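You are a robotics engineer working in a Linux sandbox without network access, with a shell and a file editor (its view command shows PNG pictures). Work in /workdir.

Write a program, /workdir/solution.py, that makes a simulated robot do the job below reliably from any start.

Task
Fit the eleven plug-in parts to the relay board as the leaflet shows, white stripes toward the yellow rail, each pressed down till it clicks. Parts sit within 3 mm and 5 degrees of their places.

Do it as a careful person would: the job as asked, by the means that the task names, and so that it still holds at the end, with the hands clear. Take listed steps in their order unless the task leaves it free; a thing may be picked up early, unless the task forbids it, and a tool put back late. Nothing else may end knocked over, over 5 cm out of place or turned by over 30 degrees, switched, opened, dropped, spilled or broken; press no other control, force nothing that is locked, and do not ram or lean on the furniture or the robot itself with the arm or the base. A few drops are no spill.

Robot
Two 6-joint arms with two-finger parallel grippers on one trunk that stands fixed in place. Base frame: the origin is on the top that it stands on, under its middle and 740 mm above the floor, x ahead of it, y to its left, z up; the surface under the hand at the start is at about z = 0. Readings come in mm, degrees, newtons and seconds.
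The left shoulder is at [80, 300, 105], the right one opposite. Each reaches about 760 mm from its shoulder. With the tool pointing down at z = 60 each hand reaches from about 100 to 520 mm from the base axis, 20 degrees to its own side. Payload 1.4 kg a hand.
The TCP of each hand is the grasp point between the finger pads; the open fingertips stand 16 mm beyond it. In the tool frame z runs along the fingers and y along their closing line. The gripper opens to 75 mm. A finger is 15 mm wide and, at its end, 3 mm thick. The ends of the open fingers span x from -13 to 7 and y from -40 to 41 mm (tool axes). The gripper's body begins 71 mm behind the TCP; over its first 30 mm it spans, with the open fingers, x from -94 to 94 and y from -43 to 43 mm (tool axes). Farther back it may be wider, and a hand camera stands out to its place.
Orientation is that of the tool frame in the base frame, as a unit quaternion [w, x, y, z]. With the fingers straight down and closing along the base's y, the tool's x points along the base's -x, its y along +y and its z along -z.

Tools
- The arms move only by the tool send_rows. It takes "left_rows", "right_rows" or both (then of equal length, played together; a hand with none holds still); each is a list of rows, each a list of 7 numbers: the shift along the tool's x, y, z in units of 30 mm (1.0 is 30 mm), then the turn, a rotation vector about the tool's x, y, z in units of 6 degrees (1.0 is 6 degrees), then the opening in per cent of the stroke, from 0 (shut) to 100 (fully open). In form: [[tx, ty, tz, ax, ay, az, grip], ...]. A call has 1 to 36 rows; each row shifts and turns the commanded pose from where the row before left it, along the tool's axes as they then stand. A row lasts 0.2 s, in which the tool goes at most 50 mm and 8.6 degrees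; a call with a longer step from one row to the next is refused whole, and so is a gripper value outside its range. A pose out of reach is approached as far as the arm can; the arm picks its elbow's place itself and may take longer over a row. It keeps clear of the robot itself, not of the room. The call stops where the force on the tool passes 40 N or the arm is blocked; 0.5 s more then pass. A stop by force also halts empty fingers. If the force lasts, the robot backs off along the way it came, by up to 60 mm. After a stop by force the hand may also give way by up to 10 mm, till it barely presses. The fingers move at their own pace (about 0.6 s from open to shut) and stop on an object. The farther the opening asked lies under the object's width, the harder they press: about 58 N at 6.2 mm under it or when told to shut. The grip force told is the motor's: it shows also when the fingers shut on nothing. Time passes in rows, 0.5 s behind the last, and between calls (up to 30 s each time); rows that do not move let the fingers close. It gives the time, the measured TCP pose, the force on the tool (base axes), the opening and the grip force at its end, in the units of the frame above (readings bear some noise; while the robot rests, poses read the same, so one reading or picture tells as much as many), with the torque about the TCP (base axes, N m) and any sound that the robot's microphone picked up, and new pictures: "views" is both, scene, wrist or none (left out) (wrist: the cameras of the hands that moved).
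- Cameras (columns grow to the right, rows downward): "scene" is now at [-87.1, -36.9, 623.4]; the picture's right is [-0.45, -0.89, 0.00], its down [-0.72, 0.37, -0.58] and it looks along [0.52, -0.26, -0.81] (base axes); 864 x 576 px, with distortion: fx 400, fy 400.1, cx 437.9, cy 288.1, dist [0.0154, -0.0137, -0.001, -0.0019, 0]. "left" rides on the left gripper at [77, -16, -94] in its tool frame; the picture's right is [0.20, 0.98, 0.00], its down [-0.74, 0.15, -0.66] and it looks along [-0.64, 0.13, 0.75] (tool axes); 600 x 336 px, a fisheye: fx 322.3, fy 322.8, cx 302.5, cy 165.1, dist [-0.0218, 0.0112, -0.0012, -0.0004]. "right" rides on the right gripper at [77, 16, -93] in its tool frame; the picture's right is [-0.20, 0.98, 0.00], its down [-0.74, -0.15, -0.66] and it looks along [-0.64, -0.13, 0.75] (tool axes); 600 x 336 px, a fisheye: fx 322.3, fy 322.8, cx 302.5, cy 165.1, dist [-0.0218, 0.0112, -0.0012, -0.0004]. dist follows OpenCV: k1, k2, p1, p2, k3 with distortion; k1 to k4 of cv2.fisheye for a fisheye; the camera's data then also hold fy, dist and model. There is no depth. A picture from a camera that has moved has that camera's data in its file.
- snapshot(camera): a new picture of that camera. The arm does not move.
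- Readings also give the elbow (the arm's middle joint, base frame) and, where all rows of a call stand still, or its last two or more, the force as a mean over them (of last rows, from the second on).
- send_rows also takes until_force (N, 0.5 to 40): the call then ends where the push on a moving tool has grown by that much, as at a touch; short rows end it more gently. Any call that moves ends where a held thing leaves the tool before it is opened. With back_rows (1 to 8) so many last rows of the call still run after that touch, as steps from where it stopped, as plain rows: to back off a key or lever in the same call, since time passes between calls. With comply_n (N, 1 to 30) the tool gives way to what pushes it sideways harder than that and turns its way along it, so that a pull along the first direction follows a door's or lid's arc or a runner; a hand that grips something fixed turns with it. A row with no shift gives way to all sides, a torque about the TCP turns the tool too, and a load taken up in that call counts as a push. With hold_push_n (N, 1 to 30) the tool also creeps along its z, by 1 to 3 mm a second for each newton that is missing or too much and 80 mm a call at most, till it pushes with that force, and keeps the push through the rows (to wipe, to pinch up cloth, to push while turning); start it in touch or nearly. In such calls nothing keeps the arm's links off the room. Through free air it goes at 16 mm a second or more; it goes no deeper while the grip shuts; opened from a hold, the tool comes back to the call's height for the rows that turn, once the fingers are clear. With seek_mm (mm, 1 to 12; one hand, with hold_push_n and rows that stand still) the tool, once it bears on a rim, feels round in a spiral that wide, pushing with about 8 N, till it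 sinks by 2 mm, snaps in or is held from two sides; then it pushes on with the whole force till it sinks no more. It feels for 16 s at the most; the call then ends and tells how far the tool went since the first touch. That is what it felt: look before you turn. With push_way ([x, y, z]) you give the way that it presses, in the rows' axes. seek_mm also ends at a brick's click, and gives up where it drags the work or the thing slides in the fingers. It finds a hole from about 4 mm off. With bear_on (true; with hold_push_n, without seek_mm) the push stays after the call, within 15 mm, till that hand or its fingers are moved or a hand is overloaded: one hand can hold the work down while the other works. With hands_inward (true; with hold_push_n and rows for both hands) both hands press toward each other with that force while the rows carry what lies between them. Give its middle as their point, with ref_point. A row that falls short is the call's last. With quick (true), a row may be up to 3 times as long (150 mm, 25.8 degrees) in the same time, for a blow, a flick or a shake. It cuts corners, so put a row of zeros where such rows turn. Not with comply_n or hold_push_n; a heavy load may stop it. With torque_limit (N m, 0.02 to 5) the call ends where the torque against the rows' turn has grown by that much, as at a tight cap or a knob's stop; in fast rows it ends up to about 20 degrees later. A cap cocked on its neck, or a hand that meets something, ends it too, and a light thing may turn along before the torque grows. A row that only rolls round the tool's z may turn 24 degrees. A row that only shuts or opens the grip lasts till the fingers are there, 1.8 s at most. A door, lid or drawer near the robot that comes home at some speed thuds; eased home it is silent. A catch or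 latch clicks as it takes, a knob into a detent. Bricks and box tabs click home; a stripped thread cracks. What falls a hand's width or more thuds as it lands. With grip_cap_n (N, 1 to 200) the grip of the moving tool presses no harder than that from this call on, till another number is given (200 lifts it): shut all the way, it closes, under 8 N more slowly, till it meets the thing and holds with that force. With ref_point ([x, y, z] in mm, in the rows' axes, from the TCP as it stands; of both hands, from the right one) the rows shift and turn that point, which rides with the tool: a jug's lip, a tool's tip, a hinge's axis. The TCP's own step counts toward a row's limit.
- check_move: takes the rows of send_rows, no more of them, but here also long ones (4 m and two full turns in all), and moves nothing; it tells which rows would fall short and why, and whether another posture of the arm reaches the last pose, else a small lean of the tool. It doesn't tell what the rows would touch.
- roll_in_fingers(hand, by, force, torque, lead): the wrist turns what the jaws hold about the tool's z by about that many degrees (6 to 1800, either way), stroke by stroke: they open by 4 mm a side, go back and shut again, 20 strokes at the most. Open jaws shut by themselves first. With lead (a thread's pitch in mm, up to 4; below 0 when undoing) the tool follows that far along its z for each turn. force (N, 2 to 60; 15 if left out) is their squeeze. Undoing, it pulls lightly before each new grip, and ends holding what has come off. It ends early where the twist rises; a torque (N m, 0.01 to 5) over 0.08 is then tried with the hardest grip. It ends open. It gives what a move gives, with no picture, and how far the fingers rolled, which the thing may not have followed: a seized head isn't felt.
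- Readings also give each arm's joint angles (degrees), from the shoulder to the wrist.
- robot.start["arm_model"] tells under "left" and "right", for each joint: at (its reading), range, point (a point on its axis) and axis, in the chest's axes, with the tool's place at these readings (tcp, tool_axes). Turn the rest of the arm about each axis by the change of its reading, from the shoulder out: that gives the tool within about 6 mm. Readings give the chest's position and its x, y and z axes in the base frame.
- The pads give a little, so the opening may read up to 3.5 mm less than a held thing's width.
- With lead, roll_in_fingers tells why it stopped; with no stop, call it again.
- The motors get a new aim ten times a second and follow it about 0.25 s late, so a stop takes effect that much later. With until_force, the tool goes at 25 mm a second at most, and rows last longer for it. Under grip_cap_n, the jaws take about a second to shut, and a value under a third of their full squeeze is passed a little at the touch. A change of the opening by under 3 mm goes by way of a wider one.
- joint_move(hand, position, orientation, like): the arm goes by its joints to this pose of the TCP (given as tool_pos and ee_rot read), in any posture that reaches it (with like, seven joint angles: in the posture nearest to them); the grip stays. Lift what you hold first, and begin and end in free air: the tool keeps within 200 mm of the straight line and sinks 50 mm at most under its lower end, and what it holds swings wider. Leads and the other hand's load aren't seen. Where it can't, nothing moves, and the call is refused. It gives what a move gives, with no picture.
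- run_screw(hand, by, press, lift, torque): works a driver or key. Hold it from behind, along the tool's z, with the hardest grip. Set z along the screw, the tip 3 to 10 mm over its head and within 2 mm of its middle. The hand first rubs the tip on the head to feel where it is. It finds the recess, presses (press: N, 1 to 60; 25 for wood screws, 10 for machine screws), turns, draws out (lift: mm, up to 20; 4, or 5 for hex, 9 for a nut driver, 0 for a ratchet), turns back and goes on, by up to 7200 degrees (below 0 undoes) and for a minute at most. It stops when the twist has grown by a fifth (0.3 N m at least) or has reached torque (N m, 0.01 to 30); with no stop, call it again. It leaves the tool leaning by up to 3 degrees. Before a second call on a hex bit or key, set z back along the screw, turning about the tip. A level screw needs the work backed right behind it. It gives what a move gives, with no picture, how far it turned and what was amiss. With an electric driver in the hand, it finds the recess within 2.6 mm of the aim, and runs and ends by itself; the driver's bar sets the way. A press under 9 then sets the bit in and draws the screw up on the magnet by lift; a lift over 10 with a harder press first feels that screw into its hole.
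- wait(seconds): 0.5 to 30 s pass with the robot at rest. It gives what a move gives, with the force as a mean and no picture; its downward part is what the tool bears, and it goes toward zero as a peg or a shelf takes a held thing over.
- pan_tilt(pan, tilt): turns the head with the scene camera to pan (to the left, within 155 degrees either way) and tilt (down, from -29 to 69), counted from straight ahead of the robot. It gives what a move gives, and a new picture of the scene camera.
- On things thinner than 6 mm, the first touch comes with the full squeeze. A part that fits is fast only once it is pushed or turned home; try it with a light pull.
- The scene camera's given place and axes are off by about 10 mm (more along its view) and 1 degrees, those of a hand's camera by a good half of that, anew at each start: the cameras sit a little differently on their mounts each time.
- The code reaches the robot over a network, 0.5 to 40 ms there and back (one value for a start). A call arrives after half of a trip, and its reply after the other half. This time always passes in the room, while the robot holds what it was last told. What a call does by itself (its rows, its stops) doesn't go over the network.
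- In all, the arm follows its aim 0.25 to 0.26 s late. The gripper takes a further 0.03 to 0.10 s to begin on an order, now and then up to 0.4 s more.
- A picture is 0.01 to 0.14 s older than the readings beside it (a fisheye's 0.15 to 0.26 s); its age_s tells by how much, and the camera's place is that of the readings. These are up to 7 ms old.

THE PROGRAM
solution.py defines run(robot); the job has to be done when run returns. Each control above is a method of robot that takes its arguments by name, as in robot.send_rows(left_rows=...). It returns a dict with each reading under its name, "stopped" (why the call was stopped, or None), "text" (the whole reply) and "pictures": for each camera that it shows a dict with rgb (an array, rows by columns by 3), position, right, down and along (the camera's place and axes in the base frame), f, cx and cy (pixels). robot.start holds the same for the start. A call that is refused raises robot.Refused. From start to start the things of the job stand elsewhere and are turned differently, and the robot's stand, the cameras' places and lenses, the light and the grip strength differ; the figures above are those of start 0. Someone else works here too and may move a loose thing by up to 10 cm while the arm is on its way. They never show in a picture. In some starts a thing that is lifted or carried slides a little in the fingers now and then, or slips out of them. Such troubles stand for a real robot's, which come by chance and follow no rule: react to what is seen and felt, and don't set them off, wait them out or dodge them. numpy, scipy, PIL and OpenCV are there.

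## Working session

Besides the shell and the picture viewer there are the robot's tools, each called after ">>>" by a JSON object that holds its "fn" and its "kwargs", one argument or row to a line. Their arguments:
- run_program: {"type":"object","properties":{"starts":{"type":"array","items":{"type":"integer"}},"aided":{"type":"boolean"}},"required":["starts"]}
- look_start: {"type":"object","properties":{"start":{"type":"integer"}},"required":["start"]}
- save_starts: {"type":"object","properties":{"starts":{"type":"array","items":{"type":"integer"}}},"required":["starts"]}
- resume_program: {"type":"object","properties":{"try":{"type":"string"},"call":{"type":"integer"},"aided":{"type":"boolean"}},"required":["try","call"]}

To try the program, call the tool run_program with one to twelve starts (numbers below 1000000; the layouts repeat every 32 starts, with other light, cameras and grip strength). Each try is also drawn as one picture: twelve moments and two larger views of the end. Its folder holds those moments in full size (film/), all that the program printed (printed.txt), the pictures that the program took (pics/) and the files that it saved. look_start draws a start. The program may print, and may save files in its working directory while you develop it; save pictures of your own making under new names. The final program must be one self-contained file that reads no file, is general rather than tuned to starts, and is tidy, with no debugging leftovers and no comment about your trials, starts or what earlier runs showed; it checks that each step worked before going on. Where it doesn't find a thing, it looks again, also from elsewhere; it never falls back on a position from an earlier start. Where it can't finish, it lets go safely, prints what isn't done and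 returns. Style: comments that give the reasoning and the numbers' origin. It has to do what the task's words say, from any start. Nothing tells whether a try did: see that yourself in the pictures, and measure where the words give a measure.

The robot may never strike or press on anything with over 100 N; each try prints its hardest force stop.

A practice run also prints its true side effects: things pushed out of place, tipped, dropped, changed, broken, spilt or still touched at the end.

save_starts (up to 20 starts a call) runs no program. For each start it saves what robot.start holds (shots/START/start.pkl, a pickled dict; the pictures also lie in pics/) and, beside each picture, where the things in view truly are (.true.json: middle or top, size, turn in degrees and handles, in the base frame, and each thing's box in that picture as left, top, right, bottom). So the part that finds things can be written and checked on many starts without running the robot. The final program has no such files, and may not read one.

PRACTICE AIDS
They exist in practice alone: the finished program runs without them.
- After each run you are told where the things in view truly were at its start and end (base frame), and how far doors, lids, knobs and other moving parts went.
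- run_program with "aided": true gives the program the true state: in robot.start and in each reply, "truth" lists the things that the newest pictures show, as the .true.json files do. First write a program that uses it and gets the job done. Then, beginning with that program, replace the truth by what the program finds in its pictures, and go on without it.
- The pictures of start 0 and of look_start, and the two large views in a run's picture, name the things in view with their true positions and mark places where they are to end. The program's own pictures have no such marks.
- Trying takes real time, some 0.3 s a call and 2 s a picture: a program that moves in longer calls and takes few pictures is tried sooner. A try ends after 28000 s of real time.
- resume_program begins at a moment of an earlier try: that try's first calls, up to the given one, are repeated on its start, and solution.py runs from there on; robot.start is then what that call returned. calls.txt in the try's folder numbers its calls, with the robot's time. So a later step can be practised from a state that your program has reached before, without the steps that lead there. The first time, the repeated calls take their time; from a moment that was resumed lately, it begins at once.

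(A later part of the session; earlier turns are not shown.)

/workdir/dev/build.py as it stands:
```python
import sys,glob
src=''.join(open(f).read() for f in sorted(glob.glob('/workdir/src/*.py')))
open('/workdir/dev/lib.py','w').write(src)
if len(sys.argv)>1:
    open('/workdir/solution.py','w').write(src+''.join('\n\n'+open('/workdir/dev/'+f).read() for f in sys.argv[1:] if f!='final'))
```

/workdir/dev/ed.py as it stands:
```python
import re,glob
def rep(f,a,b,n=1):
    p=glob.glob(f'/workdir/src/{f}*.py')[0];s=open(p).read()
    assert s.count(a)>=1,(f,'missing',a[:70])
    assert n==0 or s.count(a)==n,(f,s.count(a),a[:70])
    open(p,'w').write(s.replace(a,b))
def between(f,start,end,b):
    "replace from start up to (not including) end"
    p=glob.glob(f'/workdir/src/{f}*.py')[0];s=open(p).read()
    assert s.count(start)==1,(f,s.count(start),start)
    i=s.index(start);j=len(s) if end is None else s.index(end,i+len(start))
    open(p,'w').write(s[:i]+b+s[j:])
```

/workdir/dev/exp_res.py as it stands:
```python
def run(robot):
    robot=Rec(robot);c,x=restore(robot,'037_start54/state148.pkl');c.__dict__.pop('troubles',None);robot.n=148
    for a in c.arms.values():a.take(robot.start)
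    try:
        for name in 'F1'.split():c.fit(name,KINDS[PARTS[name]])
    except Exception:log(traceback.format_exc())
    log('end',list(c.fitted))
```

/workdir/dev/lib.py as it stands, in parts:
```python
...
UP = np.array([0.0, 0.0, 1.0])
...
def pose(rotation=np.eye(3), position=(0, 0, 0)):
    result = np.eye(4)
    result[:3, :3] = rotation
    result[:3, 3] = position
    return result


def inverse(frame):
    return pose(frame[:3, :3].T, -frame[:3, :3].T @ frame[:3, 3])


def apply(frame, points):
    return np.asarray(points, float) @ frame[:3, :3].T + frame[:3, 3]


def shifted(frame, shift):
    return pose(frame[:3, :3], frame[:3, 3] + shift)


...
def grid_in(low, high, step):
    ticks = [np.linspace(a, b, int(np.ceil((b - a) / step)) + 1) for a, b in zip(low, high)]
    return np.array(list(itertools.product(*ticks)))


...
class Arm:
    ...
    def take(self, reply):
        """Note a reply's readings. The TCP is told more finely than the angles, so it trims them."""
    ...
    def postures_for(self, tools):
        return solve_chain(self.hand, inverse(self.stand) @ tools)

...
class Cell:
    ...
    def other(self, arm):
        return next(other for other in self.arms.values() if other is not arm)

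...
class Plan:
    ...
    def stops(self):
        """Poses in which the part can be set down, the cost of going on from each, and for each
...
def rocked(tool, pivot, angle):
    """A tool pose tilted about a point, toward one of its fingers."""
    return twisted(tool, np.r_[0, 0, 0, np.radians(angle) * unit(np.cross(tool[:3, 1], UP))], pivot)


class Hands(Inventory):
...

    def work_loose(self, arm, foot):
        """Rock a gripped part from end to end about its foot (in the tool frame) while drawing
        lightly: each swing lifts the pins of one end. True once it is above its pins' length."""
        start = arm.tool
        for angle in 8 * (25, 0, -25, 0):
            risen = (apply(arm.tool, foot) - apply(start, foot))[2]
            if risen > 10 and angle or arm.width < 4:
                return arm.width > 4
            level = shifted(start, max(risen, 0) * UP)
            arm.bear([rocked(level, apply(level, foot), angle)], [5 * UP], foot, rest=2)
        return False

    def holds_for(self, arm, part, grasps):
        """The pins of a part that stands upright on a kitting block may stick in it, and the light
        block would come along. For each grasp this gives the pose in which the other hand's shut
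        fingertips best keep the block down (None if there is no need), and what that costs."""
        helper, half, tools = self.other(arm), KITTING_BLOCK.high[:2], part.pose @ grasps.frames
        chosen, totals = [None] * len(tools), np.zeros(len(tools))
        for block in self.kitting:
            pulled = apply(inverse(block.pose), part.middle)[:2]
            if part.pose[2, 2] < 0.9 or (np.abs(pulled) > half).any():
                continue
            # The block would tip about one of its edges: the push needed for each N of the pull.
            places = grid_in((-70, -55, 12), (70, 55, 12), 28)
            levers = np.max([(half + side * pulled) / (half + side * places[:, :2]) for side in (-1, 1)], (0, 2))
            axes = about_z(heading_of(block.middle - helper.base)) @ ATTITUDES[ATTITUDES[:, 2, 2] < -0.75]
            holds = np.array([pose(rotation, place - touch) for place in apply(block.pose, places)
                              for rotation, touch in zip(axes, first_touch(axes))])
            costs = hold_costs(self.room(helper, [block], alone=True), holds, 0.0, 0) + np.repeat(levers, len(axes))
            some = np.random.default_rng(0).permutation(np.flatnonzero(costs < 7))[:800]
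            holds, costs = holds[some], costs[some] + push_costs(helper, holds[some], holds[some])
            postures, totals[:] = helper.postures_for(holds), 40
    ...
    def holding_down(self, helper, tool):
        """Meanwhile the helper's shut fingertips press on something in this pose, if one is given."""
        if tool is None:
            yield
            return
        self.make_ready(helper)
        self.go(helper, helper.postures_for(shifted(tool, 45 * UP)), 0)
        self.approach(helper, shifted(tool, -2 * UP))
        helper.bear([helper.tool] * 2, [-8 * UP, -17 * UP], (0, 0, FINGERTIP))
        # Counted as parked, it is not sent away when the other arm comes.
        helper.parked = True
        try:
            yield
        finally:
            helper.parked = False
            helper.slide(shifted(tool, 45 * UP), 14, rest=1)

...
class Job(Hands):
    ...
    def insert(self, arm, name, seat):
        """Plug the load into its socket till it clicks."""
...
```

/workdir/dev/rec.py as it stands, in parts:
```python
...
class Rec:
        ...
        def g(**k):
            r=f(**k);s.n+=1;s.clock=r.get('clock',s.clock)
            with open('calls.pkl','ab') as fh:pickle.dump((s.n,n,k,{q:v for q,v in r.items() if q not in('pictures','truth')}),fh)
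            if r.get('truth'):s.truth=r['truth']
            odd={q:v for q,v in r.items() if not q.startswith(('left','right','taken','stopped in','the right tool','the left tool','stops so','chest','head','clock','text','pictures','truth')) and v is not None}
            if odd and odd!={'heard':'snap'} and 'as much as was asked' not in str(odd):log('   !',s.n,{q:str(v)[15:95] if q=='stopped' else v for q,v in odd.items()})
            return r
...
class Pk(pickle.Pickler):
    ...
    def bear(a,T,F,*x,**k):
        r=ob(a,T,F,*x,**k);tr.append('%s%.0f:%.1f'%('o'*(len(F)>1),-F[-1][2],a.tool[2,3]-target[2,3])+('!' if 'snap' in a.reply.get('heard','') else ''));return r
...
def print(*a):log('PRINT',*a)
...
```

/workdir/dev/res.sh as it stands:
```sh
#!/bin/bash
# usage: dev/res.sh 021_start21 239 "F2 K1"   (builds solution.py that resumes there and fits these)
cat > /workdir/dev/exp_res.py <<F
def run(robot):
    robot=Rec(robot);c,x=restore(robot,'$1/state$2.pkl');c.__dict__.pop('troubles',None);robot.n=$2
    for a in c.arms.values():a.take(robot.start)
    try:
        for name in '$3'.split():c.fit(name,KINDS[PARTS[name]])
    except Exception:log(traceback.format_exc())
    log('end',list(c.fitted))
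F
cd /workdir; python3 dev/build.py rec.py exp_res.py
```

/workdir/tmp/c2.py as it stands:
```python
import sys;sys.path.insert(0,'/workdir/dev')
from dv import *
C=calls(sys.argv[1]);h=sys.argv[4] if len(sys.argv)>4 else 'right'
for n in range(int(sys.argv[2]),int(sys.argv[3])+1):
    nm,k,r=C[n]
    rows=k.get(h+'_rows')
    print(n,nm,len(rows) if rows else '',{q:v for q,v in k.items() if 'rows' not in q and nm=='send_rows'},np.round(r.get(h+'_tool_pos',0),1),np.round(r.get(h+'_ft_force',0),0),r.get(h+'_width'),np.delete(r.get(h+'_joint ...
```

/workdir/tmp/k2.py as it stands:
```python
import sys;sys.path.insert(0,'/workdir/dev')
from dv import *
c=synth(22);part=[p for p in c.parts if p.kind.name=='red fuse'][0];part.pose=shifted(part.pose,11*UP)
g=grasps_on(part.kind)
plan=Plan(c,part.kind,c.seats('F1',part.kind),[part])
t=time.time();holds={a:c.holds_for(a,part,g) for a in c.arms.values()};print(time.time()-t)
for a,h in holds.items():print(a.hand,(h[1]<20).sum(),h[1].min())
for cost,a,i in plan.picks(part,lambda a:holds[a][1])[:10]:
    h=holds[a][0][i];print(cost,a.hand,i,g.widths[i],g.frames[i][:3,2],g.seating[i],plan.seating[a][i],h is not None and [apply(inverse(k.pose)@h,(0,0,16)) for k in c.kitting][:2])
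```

```bash
cd /workdir; export OMP_NUM_THREADS=1 OPENBLAS_NUM_THREADS=1; python3 tmp/c2.py 041_start54 177 193 right | cut -c1-200; echo; python3 tmp/c2.py 041_start54 183 193 left | cut -c1-200; echo;  python3 tmp/c2.py 041_start54 296 310 left | cut -c1-200
```

```text
177 send_rows 2 {'until_force': 13} [341.6   6.   28.9] [ 2. -1.  5.] 0.0 [32.3 32.2 93.6 39.8 48.7 -2.9]   
178 send_rows 1 {} [341.4   5.4  30. ] [0. 1. 1.] 0.0 [32.2 32.1 93.5 40.1 48.4 -2.7]   
179 send_rows 3 {} [341.4   4.1  26.2] [-0.  1. 16.] 0.0 [32.4 32.3 93.7 40.1 49.5 -3. ]   
180 send_rows  {} [341.4   4.1  26.2] [-0.  1. 15.] 0.0 [32.4 32.3 93.6 40.1 49.5 -2.9]   
181 wait  {} [341.4   4.1  26.2] [-0. -1. 16.] 0.0 [32.4 32.3 93.6 40.1 49.5 -2.9]   
182 snapshot  {} 0 0 None [0 0]   
183 send_rows  {} [341.4   4.1  26.2] [-0.  0. 16.] 0.0 [32.3 32.3 93.6 40.1 49.5 -2.9]   
184 send_rows  {'until_force': 13} [341.4   4.1  26.2] [ 0. -0. 18.] 0.0 [32.4 32.4 93.6 40.1 49.5 -2.9]   
185 send_rows  {'grip_cap_n': 200} [341.4   4.1  26.2] [-0. -1. 17.] 0.0 [32.4 32.4 93.6 40.1 49.5 -2.9]   
186 send_rows  {} [340.9   4.1  26.4] [-1. -0. 17.] 0.0 [32.4 32.4 93.6 40.2 49.4 -2.9]   
187 send_rows  {} [341.8   4.9  27.3] [ 1. -0. 16.] 0.0 [32.4 32.3 93.4 40.2 49.4 -2.8]   
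188 send_rows  {} [358.1   5.6  14.6] [ 1.  2. 11.] 0.0 [32.4 33.3 93.7 36.1 52.8 -3.5]   
189 send_rows  {} [358.1   5.5  14.5] [ 2.  2. 12.] 0.0 [32.4 33.3 93.7 36.1 52.8 -3.5]   
190 send_rows  {} [358.1   5.5  14.5] [ 2.  3. 12.] 0.0 [32.4 33.3 93.7 36.1 52.8 -3.5]   
191 send_rows  {} [358.1   5.5  14.5] [ 2.  2. 12.] 0.0 [32.4 33.3 93.7 36.1 52.8 -3.5]   
192 send_rows 2 {} [352.7   6.5  20. ] [ 6.  1. -2.] 0.0 [32.2 33.1 93.5 37.3 50.6 -3.2]   
193 send_rows 5 {} [335.    0.   74.1] [1. 0. 0.] 0.0 [32.3 29.7 86.4 52.8 49.2 -3.1]   

183 send_rows 2 {} [245.9  69.9  66. ] [-1.  1.  1.] 45.9 [ 52.9 -28.2 153.4   1.8  94.8   6. ]   
184 send_rows 4 {'until_force': 13} [245.1  70.4  36.8] [-0. -1.  2.] 45.9 [ 52.7 -23.6 158.2  -7.3  94.3   5.4]   
185 send_rows 1 {'grip_cap_n': 200} [245.3  70.7  36.5] [ 0. -1.  1.] 29.1 [ 52.7 -23.6 158.5  -7.6  94.4   5.6]   
186 send_rows 6 {} [240.5  64.8  34.1] [ 3.  2. -5.] 31.3 [ 70.5 -15.4 156.3  -9.6 124.3   3.1]   
187 send_rows 6 {} [246.7  70.5  41.8] [-3.  1. -2.] 29.4 [ 53.1 -24.7 158.2  -7.1  95.2   4.8]   
188 send_rows 6 {} [254.8  74.2  51.4] [-2.  0. -1.] 29.4 [ 31.8 -21.4 159.7 -14.   61.   12.9]   
189 send_rows 6 {} [241.   63.3  54.3] [-0. -1. -4.] 29.4 [ 52.9 -26.5 156.4  -4.1  92.    5.5]   
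190 send_rows 1 {} [236.   65.5  49.7] [0. 1. 1.] 29.4 [ 53.4 -26.6 156.4  -2.5  92.    5.8]   
191 send_rows 4 {} [231.4  71.8  73.1] [ 0. -1. -4.] 29.4 [ 52.8 -30.2 150.6   9.4  90.9   5.3]   
192 send_rows  {} [228.6  71.5  73.5] [-2.  0. -3.] 29.4 [ 52.8 -30.4 150.5  10.1  90.    5.3]   
193 send_rows  {} [232.7  73.5  74.3] [-0. -1. -4.] 29.4 [ 52.8 -30.4 150.5   9.8  91.5   5.3]   

296 send_rows 4 {'until_force': 13} [166.1 125.8  60.2] [-0.  0.  1.] 45.7 [ 23.2   4.9 130.5  65.   58.5  57.1]   
297 send_rows 2 {} [165.9 127.1  58.4] [ 1. -0. -0.] 45.7 [ 23.    4.6 131.   64.6  58.7  57. ]   
298 send_rows 2 {} [165.7 128.   59.3] [ 3. -1. -1.] 45.7 [ 22.9   4.2 131.   64.8  58.9  56.9]   
299 send_rows 2 {} [166.1 128.9  59.8] [ 0. -1. -0.] 45.7 [ 22.6   4.1 131.   65.   59.   56.8]   
300 send_rows 1 {'grip_cap_n': 200} [168.  128.6  60.5] [-0. -1. -0.] 27.5 [ 22.3   4.2 130.8  65.   58.9  56.6]   
301 send_rows 6 {} [180.9 117.8  55.3] [-2.  3. -5.] 27.8 [ 27.6  20.6 115.7  77.9  65.1  62.9]   
302 send_rows 6 {} [170.9 130.3  61.2] [ 4. -0. -3.] 27.9 [ 21.8   4.7 129.9  66.4  59.8  59.2]   
303 send_rows 6 {} [166.  136.6  63.1] [ 2. -2.  2.] 28.9 [ 13.4  -9.5 144.4  52.6  48.9  49. ]   
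304 send_rows 6 {} [173.3 128.1  63.6] [ 1.  3. -3.] 27.9 [ 21.9   2.8 130.5  63.9  58.5  53.7]   
305 send_rows 6 {} [183.5 119.7  55. ] [ 1.  4. -4.] 27.9 [ 27.4  20.  115.6  77.8  66.2  63.9]   
306 send_rows 6 {} [172.4 128.3  63.9] [ 6. -1.  1.] 28.1 [ 22.1   4.1 129.6  66.3  59.6  59.2]   
307 send_rows 6 {} [160.9 130.6  73.7] [ 2. -1.  0.] 28.6 [ 13.9 -10.7 144.7  52.5  44.4  44.2]   
308 send_rows 6 {} [161.9 125.3  89.8] [-1.  0. -0.] 28.7 [ 22.    1.1 128.5  71.7  55.7  56.3]   
309 send_rows 1 {} [162.1 125.4  89.8] [-1.  0. -0.] 28.7 [ 21.9   1.1 128.6  71.7  55.7  56.3]   
310 send_rows 4 {} [162.3 126.3 128.8] [-1. -0. -1.] 28.7 [ 21.6  -1.9 122.2  81.5  55.8  56.1]   
```

```bash
cd /workdir; export OMP_NUM_THREADS=1 OPENBLAS_NUM_THREADS=1; cat > tmp/e1.py <<'E'
import sys;sys.path.insert(0,'/workdir/dev')
from ed import *
between('78','    def work_loose(self','    def holds_for(self','''    def work_loose(self, arm, foot):
        """Rock a gripped part from end to end about its foot (in the tool frame) while drawing
        lightly: each swing lifts the pins of one end. True once it is above its pins' length,
        unless the other hand, which holds the block down, has been moved."""
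        start, helper = arm.tool, self.other(arm)
        holding = helper.tool
        for angle in 8 * (22, -22):
            risen = (apply(arm.tool, foot) - apply(start, foot))[2]
            level = shifted(start, max(risen, 0) * UP)
            arm.bear([rocked(level, apply(level, foot), angle), level], [3 * UP] * 2, foot, rest=2)
            helper.take(arm.reply)
            if arm.width < 4 or abs((helper.tool - holding)[2, 3]) > 4:
                break
            if (apply(arm.tool, foot) - apply(start, foot))[2] > 9:
                return True
        return False

''')
rep('78','''            places = grid_in((-70, -55, 12), (70, 55, 12), 28)''','''            places = grid_in((-48, -32, 12), (48, 32, 12), 16)''')
rep('78','''[-8 * UP, -17 * UP]''','''[-12 * UP, -26 * UP]''')
E
python3 tmp/e1.py; python3 dev/build.py rec.py; cat >> tmp/k2.py <<'E'
for a in holds:
  for i in np.flatnonzero(holds[a][1]<20):print(a.hand,i,g.frames[i][:3,2],holds[a][1][i],[apply(inverse(k.pose)@holds[a][0][i],(0,0,16)) for k in c.kitting][0],holds[a][0][i][:3,2],plan.stops[2][a][i],plan.seating[a][i],a.postures_for(part.pose@g.frames[i]))
E
python3 tmp/k2.py
```

```text
4.498851299285889
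left 16 3.1273616753354103
right 0 40.0
14.347300288068649 left 195 30.0 [-0.   -0.82 -0.57] True inf [array([30.45, 19.17, 13.27])]
14.654297881557127 left 249 30.0 [-0.   -0.79 -0.61] False inf [array([30.45, 19.17, 13.27])]
15.186387979951297 left 198 30.0 [-0.   -0.77 -0.64] True inf [array([30.45, 19.17, 13.27])]
41.79800638712535 right 29 9.4 [ 0.  0. -1.] True 0.5115717688440096 False
41.83474823826038 right 27 9.4 [ 0.17  0.   -0.98] True 0.46495163709175097 False
41.881988190431 right 30 9.4 [ 0.  0. -1.] True 0.7226929412928547 False
41.963186687977945 right 26 9.4 [ 0.17  0.   -0.98] True 0.7375083199087415 False
41.98432272415894 right 28 9.4 [ 0.09  0.   -1.  ] True 0.8032287743660198 False
41.994625634339535 right 25 9.4 [ 0.26  0.   -0.97] True 0.69873705829701 False
42.0081278585324 right 24 9.4 [ 0.34  0.   -0.94] True 0.5313144691515806 False
left 195 [-0.   -0.82 -0.57] 3.1273616753354103 [30.45 19.17 13.27] [-0.17  0.64 -0.75] 8.739668807567847 inf [-55.15 -25.02 159.66  -9.12  -9.11  -6.45]
left 196 [-0.   -0.82 -0.57] 4.0078754570097175 [30.45 19.17 13.27] [-0.17  0.64 -0.75] inf inf [-54.8  -23.1  158.7  -10.12  -8.83  -6.24]
left 197 [-0.   -0.77 -0.64] 4.14794508392954 [ 46.   -10.79  14.54] [-0.17  0.64 -0.75] inf inf [-54.38 -21.9  154.61  -2.25  -7.93  -6.71]
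left 198 [-0.   -0.77 -0.64] 3.892054437888572 [30.45 19.17 13.27] [-0.17  0.64 -0.75] 8.815827366310106 inf [-54.48 -22.74 154.68  -1.46  -8.01  -6.78]
left 199 [-0.   -0.77 -0.64] 4.240876802468485 [ 46.   -10.79  14.54] [-0.17  0.64 -0.75] inf inf [-54.13 -20.69 153.54  -2.41  -7.74  -6.55]
left 200 [-0.   -0.71 -0.71] 4.14794508392954 [ 46.   -10.79  14.54] [-0.17  0.64 -0.75] inf inf [-53.81 -19.65 149.38   5.69  -6.92  -6.97]
left 201 [-0.   -0.71 -0.71] 4.839860227089577 [ 46.   -10.79  14.54] [-0.17  0.64 -0.75] inf inf [-53.54 -18.02 148.37   5.05  -6.73  -6.78]
left 203 [-0.   -0.64 -0.77] 5.66230001509113 [ 46.   -10.79  14.54] [-0.17  0.64 -0.75] inf inf [-52.95 -14.51 143.12  11.74  -5.74  -6.88]
left 204 [-0.   -0.64 -0.77] 5.198719615594838 [ 46.   -10.79  14.54] [-0.17  0.64 -0.75] inf inf [-53.06 -15.35 143.52  12.18  -5.81  -6.97]
left 205 [-0.   -0.64 -0.77] 4.792959284738795 [ 46.   -10.79  14.54] [-0.17  0.64 -0.75] inf inf [-53.18 -16.03 144.17  12.22  -5.89  -7.06]
left 206 [-0.   -0.57 -0.82] 6.599601240690978 [ 46.   -10.79  14.54] [-0.17  0.64 -0.75] inf inf [-52.4  -10.76 137.7   18.35  -4.81  -6.9 ]
left 207 [-0.   -0.5  -0.87] 7.372182406978954 [ 46.   -10.79  14.54] [-0.17  0.64 -0.75] inf inf [-51.93  -6.9  132.56  24.58  -3.96  -6.88]
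left 208 [-0.   -0.5  -0.87] 6.792554539327622 [ 46.   -10.79  14.54] [-0.17  0.64 -0.75] inf inf [-52.06  -7.81 133.33  24.73  -4.02  -6.99]
left 209 [-0.   -0.42 -0.91] 8.098153398935684 [ 46.   -10.79  14.54] [-0.17  0.64 -0.75] inf inf [-51.48  -2.68 127.06  30.81  -3.15  -6.78]
left 211 [-0.   -0.34 -0.94] 8.340497868732623 [ 46.   -10.79  14.54] [-0.17  0.64 -0.75] inf inf [-51.16   0.84 122.39  36.91  -2.44  -6.73]
left 249 [-0.   -0.79 -0.61] 3.5868357379733 [30.45 19.17 13.27] [-0.17  0.64 -0.75] 8.776438702752307 inf [-54.78 -23.62 157.28  -5.67  -8.54  -6.61]
```

```bash
cd /workdir; export OMP_NUM_THREADS=1 OPENBLAS_NUM_THREADS=1; cat > tmp/e1.py <<'E'
import sys;sys.path.insert(0,'/workdir/dev')
from ed import *
rep('78','''arm.bear([rocked(level, apply(level, foot), angle), level], [3 * UP] * 2, foot, rest=2)''','''arm.bear([rocked(level, apply(level, foot), angle)] * 3 + [level], [3 * UP] * 4, foot, rest=2)''')
E
python3 tmp/e1.py; dev/res.sh 037_start54 148 "F1"
```

```text
(no output)
```

>>> {"fn": "resume_program", "kwargs": {
  "try": "037_start54",
  "call": 148,
  "aided": true
}}

```text
start 54: the program ran to its end; ended at 676 s after 167 calls; force stops 0; side effects: none; picture: runs/042_start54/film.png
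truly, at the start (base frame, mm): blue relay middle [238.0, -197.0, 19.0], turned 16.0 degrees; orange relay middle [298.0, -273.0, 19.0], turned 115.0 degrees; orange relay middle [123.0, 60.0, 19.0], turned 57.0 degrees; blue relay middle [607.0, -264.0, 19.0], turned 161.0 degrees; red fuse middle [255.0, 62.0, 21.0], turned 46.0 degrees; yellow fuse middle [550.0, -508.0, 5.0], turned 165.0 degrees; processor module middle [746.0, -504.0, 13.0], turned -33.0 degrees; plug-in buzzer middle [221.0, -135.0, 16.0], turned -166.0 degrees; three-way terminal block middle [703.0, -456.0, 13.0], turned 168.0 degrees; six-way terminal block middle [494.0, -474.0, 13.0], turned 72.0 degrees; four-way terminal block middle [316.0, 180.0, 13.0], turned 139.0 degrees; leaflet middle [587.0, 78.0, 133.0], turned -54.0 degrees; kitting block middle [265.0, 4.0, 6.0], turned -44.0 degrees
truly, at the end (base frame, mm): blue relay middle [238.0, -197.0, 19.0], turned 16.0 degrees; orange relay middle [298.0, -273.0, 19.0], turned 115.0 degrees; orange relay middle [123.0, 60.0, 19.0], turned 57.0 degrees; blue relay middle [607.0, -264.0, 19.0], turned 161.0 degrees; red fuse middle [385.0, -132.0, 40.0], turned 135.0 degrees; yellow fuse middle [550.0, -508.0, 5.0], turned 165.0 degrees; processor module middle [470.0, -217.0, 39.0], turned -45.0 degrees; plug-in buzzer middle [510.0, -265.0, 41.0], turned -45.0 degrees; three-way terminal block middle [703.0, -456.0, 13.0], turned 168.0 degrees; four-way terminal block middle [316.0, 180.0, 13.0], turned 139.0 degrees; kitting block middle [262.0, 6.0, 6.0], turned -44.0 degrees; leaflet middle [578.0, 18.0, 133.0], turned -43.0 degrees; kitting block middle [633.0, -385.0, 6.0], turned -45.0 degrees
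```

```bash
cd /workdir; export OMP_NUM_THREADS=1 OPENBLAS_NUM_THREADS=1; cut -c1-220 runs/042_start54/log.txt | head -50; python3 tmp/c2.py 042_start54 177 198 right | cut -c1-150; echo; python3 tmp/c2.py 042_start54 183 198 left | cut -c1-150
```

```text
== F1 call 148 pic 0 t 0 cpu 1
calibrated left 5 pic 5 [1. 1. 1. 1. 1.] [ 9.8 -9.2 -2.7  0.2 -1.1  0.1] [ 0.3  0.1  0.3 -0.7 -1.6 -0.4]
inspect 7 red [270.2  64.9  24. ] -> red fuse [255.6  62.1  25.3] yaw 46 tilt 0 | true red fuse [255.0, 62.0, 21.0] 46.0 0
  approach 178 short 1.7 [-0.4  1.5  2.7]
  recheck 8 [-0.1  0.  -1.7 -0.6 -0.3 -0.5] 0.98/0.93/602 red fuse [255.5  62.2  23.6] yaw 45 tilt 1 | true red fuse [255.0, 62.0, 21.0] 45.0 0
  loose 203 False 29.3 [('red ', [253.0, 64.0, 23.0], 46.0, 6), ('kitt', [263.0, 5.0, 6.0], -44.0, 0)]
 X 206 8 pick the part does not come loose 0.98/0.93/602
PRINT setback at F1: the part does not come loose
inspect 10 red [267.2  58.1  25.7] -> red fuse [253.3  64.4  25.3] yaw 46 tilt 5 | true red fuse [253.0, 64.0, 23.0] 46.0 6
  approach 222 short 1.6 [2.1 3.1 2.7]
  recheck 11 [ 0.6 -0.5 -0.  -2.5 -2.1 -0.6] 0.99/0.85/617 red fuse [253.9  63.9  25.2] yaw 45 tilt 6 | true red fuse [253.0, 64.0, 23.0] 45.0 6
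  loose 238 True 29.7 [('red ', [259.0, 51.0, 47.0], 41.0, 12), ('kitt', [262.0, 6.0, 6.0], -44.0, 0)]
  picked 240 left  width 29.7 of 30.0 [ 0.   0.  20.2] [-0.  -0.8 -0.6]
  load 12 True [ 0.  -0.7  0.   1.2 -0.2 -1.8] 0.89/0.34/744 0.80/0.11/673
  load 13 True [ 0.3  0.7 -1.7  1.5  0.  -2.5] 0.77/0.83/793 0.77/0.85/801
  approach 254 short 8.0 [ 3.1 -0.1 10.6]
  recheck 14 [ 1.   0.7  3.1 -0.2 -0.   0.4] 0.93/0.88/949 red fuse [ 160.1 -103.9    7. ] yaw -76 tilt 87 | true red fuse [160.0, -105.0, 5.0] -76.0 88
  set down 258
 X 261 14 pick no free way 0.93/0.88/949
PRINT setback at F1: no free way
  recheck 15 [ 0.3 -0.2 -0.9  0.2 -0.5  0.1] 0.94/0.83/851 red fuse [ 160.5 -104.1    6.1] yaw -76 tilt 88 | true red fuse [160.0, -105.0, 5.0] -76.0 88
  picked 271 right  width 27.8 of 30.0 [-0.  -2.  14.2] [-0.  -1.  -0.3]
  load 16 True [ 0.1  0.1 -0.1 -0.1 -0.2 -0.1] 0.95/0.72/772 0.95/0.72/773
  load 17 True [ 0.   0.  -0.1  0.1 -0.5 -0.1] 0.94/0.62/747 0.94/0.63/751
  approach 280 short 7.2 [ 0.8 -1.1  7.8]
  recheck 18 [-0.1  0.6  1.   0.2 -0.4 -0.2] 0.95/0.82/869 red fuse [ 271.  -406.8    5.1] yaw -61 tilt 88 | true red fuse [270.0, -406.0, 5.0] -61.0 88
  set down 284
  recheck 19 [-1.3 -1.3  0.9 -0.   0.1  0. ] 0.93/0.85/912 red fuse [ 269.7 -408.1    6. ] yaw -61 tilt 88 | true red fuse [270.0, -406.0, 5.0] -61.0 88
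  picked 294 right  width 29.1 of 30.0 [ 0.   1.  19.5] [-0.  -0.8 -0.6]
  load 20 True [-0.4  0.1  1.1 -0.1  0.5 -0.1] 0.92/0.74/840 0.90/0.63/809
  load 21 True [-0.3 -0.1  0.5  0.1 -0.8 -0.3] 0.92/0.85/872 0.92/0.70/834
  load 22 True [ 0.1 -0.1  0.1 -0.2 -1.1  0.1] 0.93/0.96/912 0.93/0.94/910
  push 309 red fuse True 3:5.0 o3:4.3 7:1.5 12:-3.4! end [-2.6 -2.1 -3.6 -0.9  0.3 -0.1] F [ 1.8 -1.  11.8] z [ 0.5  0.5 -0.7]
  seated 23 red fuse True 0.63/0.80/671 0.63/0.81/673
end ['BZ1', 'U1', 'F1']
177 send_rows 2 {'until_force': 13} [294.9 -28.   27.4] [-1. -1.  3.] 0.0 [ 29.6  23.1 110.6  34.7  47.9  15.5]   
178 send_rows 1 {} [294.8 -27.8  28.6] [2. 2. 0.] 0.0 [ 29.6  23.1 110.6  34.7  47.6  15.6]   
179 send_rows 5 {} [294.5 -31.3  22.1] [ 1.  1. 25.] 0.0 [ 29.6  23.3 111.2  34.5  49.1  15.5]   
180 send_rows  {} [294.4 -31.3  22. ] [ 0. -0. 26.] 0.0 [ 29.6  23.3 111.2  34.5  49.1  15.6]   
181 wait  {} [294.4 -31.3  22. ] [ 1.  1. 26.] 0.0 [ 29.6  23.3 111.2  34.5  49.1  15.6]   
182 snapshot  {} 0 0 None [0 0]   
183 send_rows  {} [294.4 -31.3  22. ] [ 1.  1. 26.] 0.0 [ 29.6  23.3 111.2  34.5  49.1  15.6]   
184 send_rows  {'until_force': 13} [294.4 -31.3  22. ] [-0.  2. 25.] 0.0 [ 29.6  23.3 111.2  34.5  49.1  15.6]   
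185 send_rows  {} [294.4 -31.3  22. ] [-0.  0. 25.] 0.0 [ 29.6  23.3 111.2  34.5  49.1  15.6]   
186 send_rows  {} [294.4 -31.3  22. ] [ 0.  2. 25.] 0.0 [ 29.6  23.3 111.2  34.5  49.1  15.6]   
187 send_rows  {'grip_cap_n': 200} [294.4 -31.3  22. ] [ 1. -0. 25.] 0.0 [ 29.6  23.3 111.2  34.5  49.1  15.6]   
188 send_rows  {} [294.3 -31.4  22. ] [ 0.  0. 26.] 0.0 [ 29.6  23.3 111.2  34.5  49.   15.7]   
189 send_rows  {} [293.7 -30.7  22. ] [-1.  1. 25.] 0.0 [ 29.7  23.4 111.1  34.6  49.   15.8]   
190 send_rows  {} [293.5 -30.7  22. ] [ 1.  0. 26.] 0.0 [ 29.7  23.4 111.1  34.6  49.   15.8]   
191 send_rows  {} [293.6 -30.2  22.2] [ 1.  0. 26.] 0.0 [ 29.7  23.5 111.1  34.5  48.9  15.9]   
192 send_rows  {} [293.6 -30.3  22.2] [-0.  0. 26.] 0.0 [ 29.7  23.5 111.1  34.5  48.9  15.9]   
193 send_rows  {} [293.5 -30.3  22.2] [ 0.  0. 25.] 0.0 [ 29.7  23.5 111.1  34.5  48.8  15.9]   
194 send_rows  {} [293.3 -30.3  22.2] [ 0. -1. 25.] 0.0 [ 29.7  23.5 111.1  34.6  48.8  15.9]   
195 send_rows  {} [293.2 -30.3  22.2] [-2.  1. 24.] 0.0 [ 29.7  23.5 111.1  34.6  48.8  15.9]   
196 send_rows  {} [293.1 -30.3  22.2] [ 1.  0. 25.] 0.0 [ 29.7  23.5 111.1  34.6  48.8  15.9]   
197 send_rows  {} [293.1 -30.1  22.3] [-0.  2. 25.] 0.0 [ 29.7  23.5 111.1  34.5  48.7  16. ]   
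198 send_rows  {} [293.1 -30.1  22.2] [ 1.  0. 25.] 0.0 [ 29.7  23.5 111.1  34.5  48.7  16. ]   

183 send_rows 2 {} [246.   70.4  67.3] [-1.  0.  1.] 46.2 [ 53.5 -29.7 155.4  -1.   96.    6. ]   
184 send_rows 5 {'until_force': 13} [243.6  70.9  35.8] [0. 0. 1.] 46.2 [ 53.7 -24.9 161.2 -11.5  95.8   6. ]   
185 send_rows 2 {} [242.8  72.1  34.5] [-0.  0. -0.] 46.2 [ 53.4 -24.9 161.1 -10.9  95.2   5.8]   
186 send_rows 2 {} [245.2  70.3  38. ] [ 1. -1.  1.] 46.2 [ 53.5 -24.9 160.6 -10.8  95.8   5.7]   
187 send_rows 1 {'grip_cap_n': 200} [245.2  70.1  38.2] [-2.  2.  0.] 29.1 [ 53.6 -24.9 160.6 -10.9  95.9   6. ]   
188 send_rows 11 {} [245.9  68.9  38.6] [-3.  1. -0.] 29.1 [ 53.9 -24.4 160.2 -10.9  96.    4.4]   
189 send_rows 10 {} [246.1  70.9  38.8] [ 2. -1. -6.] 29.4 [ 53.2 -25.3 161.1 -11.6  96.    7.4]   
190 send_rows 12 {} [244.8  68.9  39.9] [-2. -0. -1.] 29.4 [ 54.1 -24.9 160.1 -10.4  96.    4.3]   
191 send_rows 10 {} [246.9  71.5  39.8] [ 1.  1. -5.] 29.4 [ 53.1 -25.5 160.9 -11.1  96.2   7.1]   
192 send_rows 12 {} [245.5  69.5  40. ] [-2. -2. -2.] 29.4 [ 54.  -24.9 160.1 -10.3  95.9   3.9]   
193 send_rows 10 {} [246.9  71.3  40.3] [ 1.  1. -6.] 29.1 [ 52.9 -25.5 160.6 -10.7  95.9   7.3]   
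194 send_rows 12 {} [245.3  69.   40.2] [-1.  0. -1.] 29.4 [ 53.8 -24.9 159.9 -10.1  95.6   4.1]   
195 send_rows 10 {} [246.6  71.3  40.3] [ 2. -0. -6.] 29.2 [ 53.1 -25.6 160.9 -11.2  96.1   7.5]   
196 send_rows 12 {} [245.1  68.4  40.5] [-1. -1. -2.] 29.2 [ 54.1 -24.9 159.8 -10.   95.9   4.1]   
197 send_rows 10 {} [246.8  71.3  40.3] [ 1.  1. -7.] 29.2 [ 52.5 -25.6 160.5 -10.4  95.2   7.5]   
198 send_rows 12 {} [244.7  68.9  40.5] [-1. -0. -2.] 29.4 [ 54.  -25.1 160.  -10.1  95.8   3.9]   
```

```bash
cd /workdir; export OMP_NUM_THREADS=1 OPENBLAS_NUM_THREADS=1; cat src/46_room.py; ls runs/042_start54/*.pkl; grep -c "no free way" runs/03[3-7]*/log.txt
```

```text
# ------------------------------------------------------------------- keeping clear

def finger_spheres(opening):
    """Rows of x, y, z, radius in the tool frame that fill both fingers."""
    sections = np.array(FINGER_SECTIONS[::-1])
    spheres = []
    for z in (FINGERTIP - 1.5, 10, 5, -1, -8, -16, -26, -37, -50, -62):
        back, front, inner, outer = (np.interp(z, sections[:, 0], c) for c in sections.T[1:])
        radius = (outer - inner) / 2
        count = max(3, int((front - back) / (2 * radius + 1)) + 1)
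        spheres += [(x, side * (opening + inner + outer) / 2, z, radius) for side in (-1, 1)
                    for x in np.linspace(back + radius, front - radius, count)]
    return np.array(spheres)


def palm_spheres(hand):
    """The gripper's rail plate and motor, and the camera on its rod."""
    side = -1 if hand == "left" else 1
    plate = [(x, y, -79, 10) for x in np.linspace(-84, -4, 5) for y in np.linspace(-35, 35, 5)]
    motor = [(-44, 0, z, 36) for z in (-112, -140, -168)] + [(-84, 0, -100, 18)]
    rod = [(-20 + 100 * s, side * 18 * s, -125 + 12 * s, 8) for s in np.linspace(0.2, 0.9, 5)]
    return np.array(plate + motor + rod + [(88, side * 18, -107, 19)], float)


# The rail plate's far edge, where it is felt to touch a surface when the hand leans that way.
HEEL = np.array([(-92, y, -69, 10) for y in np.linspace(-38, 38, 5)])


def shape_spheres(shape, frame):
    """Points on a part's edges, to stand for it while it is carried."""
    ticks = [np.linspace(a, b, 5) for a, b in zip(shape.low, shape.high)]
    grid = np.array(list(itertools.product(*ticks)))
    rim = grid[((grid == shape.low) | (grid == shape.high)).sum(1) >= 2]
    nearest = np.linalg.norm(rim[:, None] - shape.corners, axis=2).argmin(1)
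    points = np.where(shape.distance(rim)[:, None] < 0.5, rim, shape.corners[nearest])
    points = np.unique(apply(frame, points).round(2), axis=0)
    return np.c_[points, np.zeros(len(points))]


def link_spheres(joints):
    """Centres and radii of spheres along the upper arm, the forearm and the wrist."""
    shares = np.array([0.3, 0.5, 0.7, 0.85, 1])[:, None]
    centres = [joints[..., i:i + 1, :] * (1 - shares) + joints[..., i + 1:i + 2, :] * shares
               for i in (1, 2)] + [joints[..., 4:5, :]]
    return np.concatenate(centres, -2), np.array([38] * 4 + [50] + [42] * 5 + [45.0])


class Block:
    """An obstacle: a box, swollen by a radius and by the doubt about its place."""

    def __init__(self, frame, low, high, swell=0.0):
        self.axes, self.swell = frame[:3, :3], swell
        self.middle = apply(frame, (np.array(low) + high) / 2)
        self.half = (np.array(high) - low) / 2

    def distance(self, points):
        beyond = np.abs((points - self.middle) @ self.axes) - self.half
        outside = np.sqrt((np.maximum(beyond, 0) ** 2).sum(-1))
        return outside + np.minimum(beyond.max(-1), 0) - self.swell


def post(x, y, radius, top):
    return Block(pose(position=(x, y, 0)), (0, 0, -100), (0, 0, top - radius), radius)


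def rod(start, end, radius):
    line = np.subtract(end, start)
    return Block(pose(axes_along(unit(line)), start), (0, 0, 0), (0, 0, np.linalg.norm(line)), radius)


def gaps(blocks, centres, radii, most):
    """The gap between each row of spheres and each block; gaps over `most` read as `most`."""
    result = np.full((len(centres), len(blocks)), float(most))
    if len(centres):
        middles = centres.mean(1)
        reach = (np.linalg.norm(centres - middles[:, None], axis=2) + radii).max() + most
        for column, block in enumerate(blocks):
            near = np.flatnonzero(block.distance(middles) < reach)
            if len(near):
                result[near, column] = np.minimum((block.distance(centres[near]) - radii).min(1), most)
    return result


def carried(tools, spheres):
    return spheres[:, :3] @ np.swapaxes(tools[..., :3, :3], -1, -2) + tools[..., None, :3, 3]


def base_blocks(hand):
    """An arm's base plate and column, as thick as the robot takes them to be."""
    return [Block(pose(position=BASES[hand]), (-17, -92, 0), (17, 92, 51), 17), post(*BASES[hand][:2], 55, 158)]


@functools.cache
def rest_of_robot(hand):
    """The neck, which slants back to the head, and the other arm as it is parked."""
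    other = next(name for name in BASES if name != hand)
    joints = chain(other, PARKED[other])[1]
    return [post(-5, 0, 57, 112), rod((0, 0, 96), (-178, 0, 600), 26), *base_blocks(other),
            rod(joints[1], joints[2], 62), rod(joints[2], joints[3], 62)]


def own_gaps(arm, postures, opening):
    """How far the arm is from where the robot stops it short of itself. The robot reckons by its
    readings, and with thick sizes; these are from check_move, and good to about 10 mm."""
    tools, joints, _ = chain(arm.hand, arm.readings_for(postures))
    fingers, palm = finger_spheres(opening)[::3], palm_spheres(arm.hand)
    spheres = np.vstack([fingers, palm])
    thickness = np.r_[np.full(len(fingers), 47), np.where(palm[:, 2] > -80, 56, 34)]
    centres, upper = carried(tools, spheres), (joints[:, 2] - joints[:, 1])[:, None]
    offsets = centres - joints[:, None, 1]
    share = np.clip((offsets * upper).sum(-1, keepdims=True) / UPPER_ARM ** 2, 0, 1)
    plate, column = (block.distance(centres) for block in base_blocks(arm.hand))
    folded = np.min([np.linalg.norm(offsets - share * upper, axis=-1) - thickness, plate,
                     column + 12 * (thickness == 47)], 0) - spheres[:, 3]
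    links, radii = link_spheres(joints)
    result = np.min([folded.min(1), gaps(rest_of_robot(arm.hand), links, radii, 40).min(1),
                     gaps(rest_of_robot(arm.hand), centres, spheres[:, 3] + 6 * (thickness == 56), 40).min(1)], 0)
    # Where the robot has refused a posture, the sizes were off by that much round about it.
    for refused, error in arm.refusals:
        result -= error * np.exp(-(((postures - refused) / 25) ** 2).sum(1))
    return result


def flat_top(height):
    return Block(np.eye(4), (-3000, -3000, -500), (3000, 3000, height))


class Room:
    """What one arm has to keep clear of."""

    # The fingertips may come close to things, as they are where the camera is most exact; the
    # rest of the hand and the arm keep this much more distance. Gaps over FAR do not matter.
    PALM_MARGIN, ARM_MARGIN, FAR = 3.0, 10.0, 40.0

    def __init__(self, arm, blocks):
        self.arm, self.blocks = arm, blocks
        self.palm = np.vstack([HEEL, palm_spheres(arm.hand)])

    def gaps(self, postures, opening, load=None, most=FAR):
        """For each posture, the gap to each block; `load` are the spheres of a carried part."""
        tools, joints, _ = self.arm.chain(postures)
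        fingers = finger_spheres(opening) if load is None else np.vstack([finger_spheres(opening), load])
        groups = [(carried(tools, fingers), fingers[:, 3]),
                  (carried(tools, self.palm), self.palm[:, 3] + self.PALM_MARGIN)]
        links, radii = link_spheres(joints)
        groups += [(links[:, part], radii[part] + self.ARM_MARGIN) for part in (slice(5), slice(5, None))]
        return np.min([gaps(self.blocks, *group, most) for group in groups], 0)

    def clearance(self, postures, opening, load=None, most=FAR):
        """The smallest gap in each posture; negative also where the robot would refuse it."""
        result = self.gaps(postures, opening, load, most).min(1, initial=most)
        return np.where(own_gaps(self.arm, postures, opening) > 2, result, -1) if len(postures) else result

    def route(self, start, goal, opening, load=None, margin=10.0):
        """Postures to swing through from start to goal, or None. A way costs its length, and
        more where it is close to things. Near its ends it may be as tight as the ends are."""
        stations = [start, goal]
        for end in (start, goal):
            drawn_back = np.r_[end[0], -15, 100, 55, 0, end[5]]
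            stations += [end + [swing, -lift, 0, 0, 0, 0] for swing, lift in ((0, 5), (0, 12), (0, 25), (-9, 6), (9, 6))]
            stations += [end + [0, -12, 14, 0, 0, 0], end + [0, 0, -15, -10, 0, 0],
                         (end + drawn_back) / 2 - [0, 8, 0, 0, 0, 0], drawn_back, drawn_back * [1, 1, 1, 1, 1, 0]]
        stations = np.array(stations)
        lengths = np.linalg.norm((stations[:, None] - stations) * [1, 1, 1, 0.5, 0.5, 0.3], axis=2) + 4

        def all_gaps(postures):
            return np.c_[self.gaps(postures, opening, load), own_gaps(self.arm, postures, opening) - 5]

        at_ends, tcps = all_gaps(stations[:2]), self.arm.chain(stations[:2])[0][:, :3, 3]

        @functools.cache
        def cost(i, j):
            postures = np.linspace(stations[i], stations[j], int(lengths[i, j] / 2) + 2)
            found = all_gaps(postures)
            gone = np.linalg.norm(self.arm.chain(postures)[0][:, None, :3, 3] - tcps, axis=2)
            if (found < np.minimum((at_ends - 2.5 + 0.1 * gone[..., None]).min(1), margin)).any():
                return np.inf
            return lengths[i, j] * (1 + 4 * (((1 - found / self.FAR) ** 2).max(1)).mean())

        # A leg is first queued at its length alone, and looked at only when its turn comes.
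        queue, done = [(0.0, 0.0, True, [0])], set()
        while queue:
            _, spent, priced, way = heapq.heappop(queue)
            here = way[-1]
            if here in done:
                continue
            if not priced:
                spent += cost(*way[-2:])
                if spent < np.inf:
                    heapq.heappush(queue, (spent + lengths[here, 1] - 4, spent, True, way))
            elif here == 1:
                return list(stations[way[1:]])
            else:
                done.add(here)
                for station in set(range(len(stations))) - done:
                    if station == 1 or self.arm.spare(stations[station]) > 2:
                        hope = spent + lengths[here, station] + lengths[station, 1] - 4
                        heapq.heappush(queue, (hope, spent, False, way + [station]))
        return None
runs/042_start54/calls.pkl
runs/042_start54/notes.pkl
runs/042_start54/state148.pkl
runs/042_start54/state208.pkl
runs/042_start54/state261.pkl
runs/033_start18/log.txt:0
runs/033_start21/log.txt:0
runs/033_start29/log.txt:0
runs/034_start18/log.txt:0
runs/035_start18/log.txt:0
runs/036_start74/log.txt:0
runs/036_start80/log.txt:2
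runs/036_start89/log.txt:0
runs/036_start95/log.txt:0
runs/037_start34/log.txt:0
runs/037_start47/log.txt:2
runs/037_start54/log.txt:0
runs/037_start59/log.txt:0
runs/037_start62/log.txt:0
```

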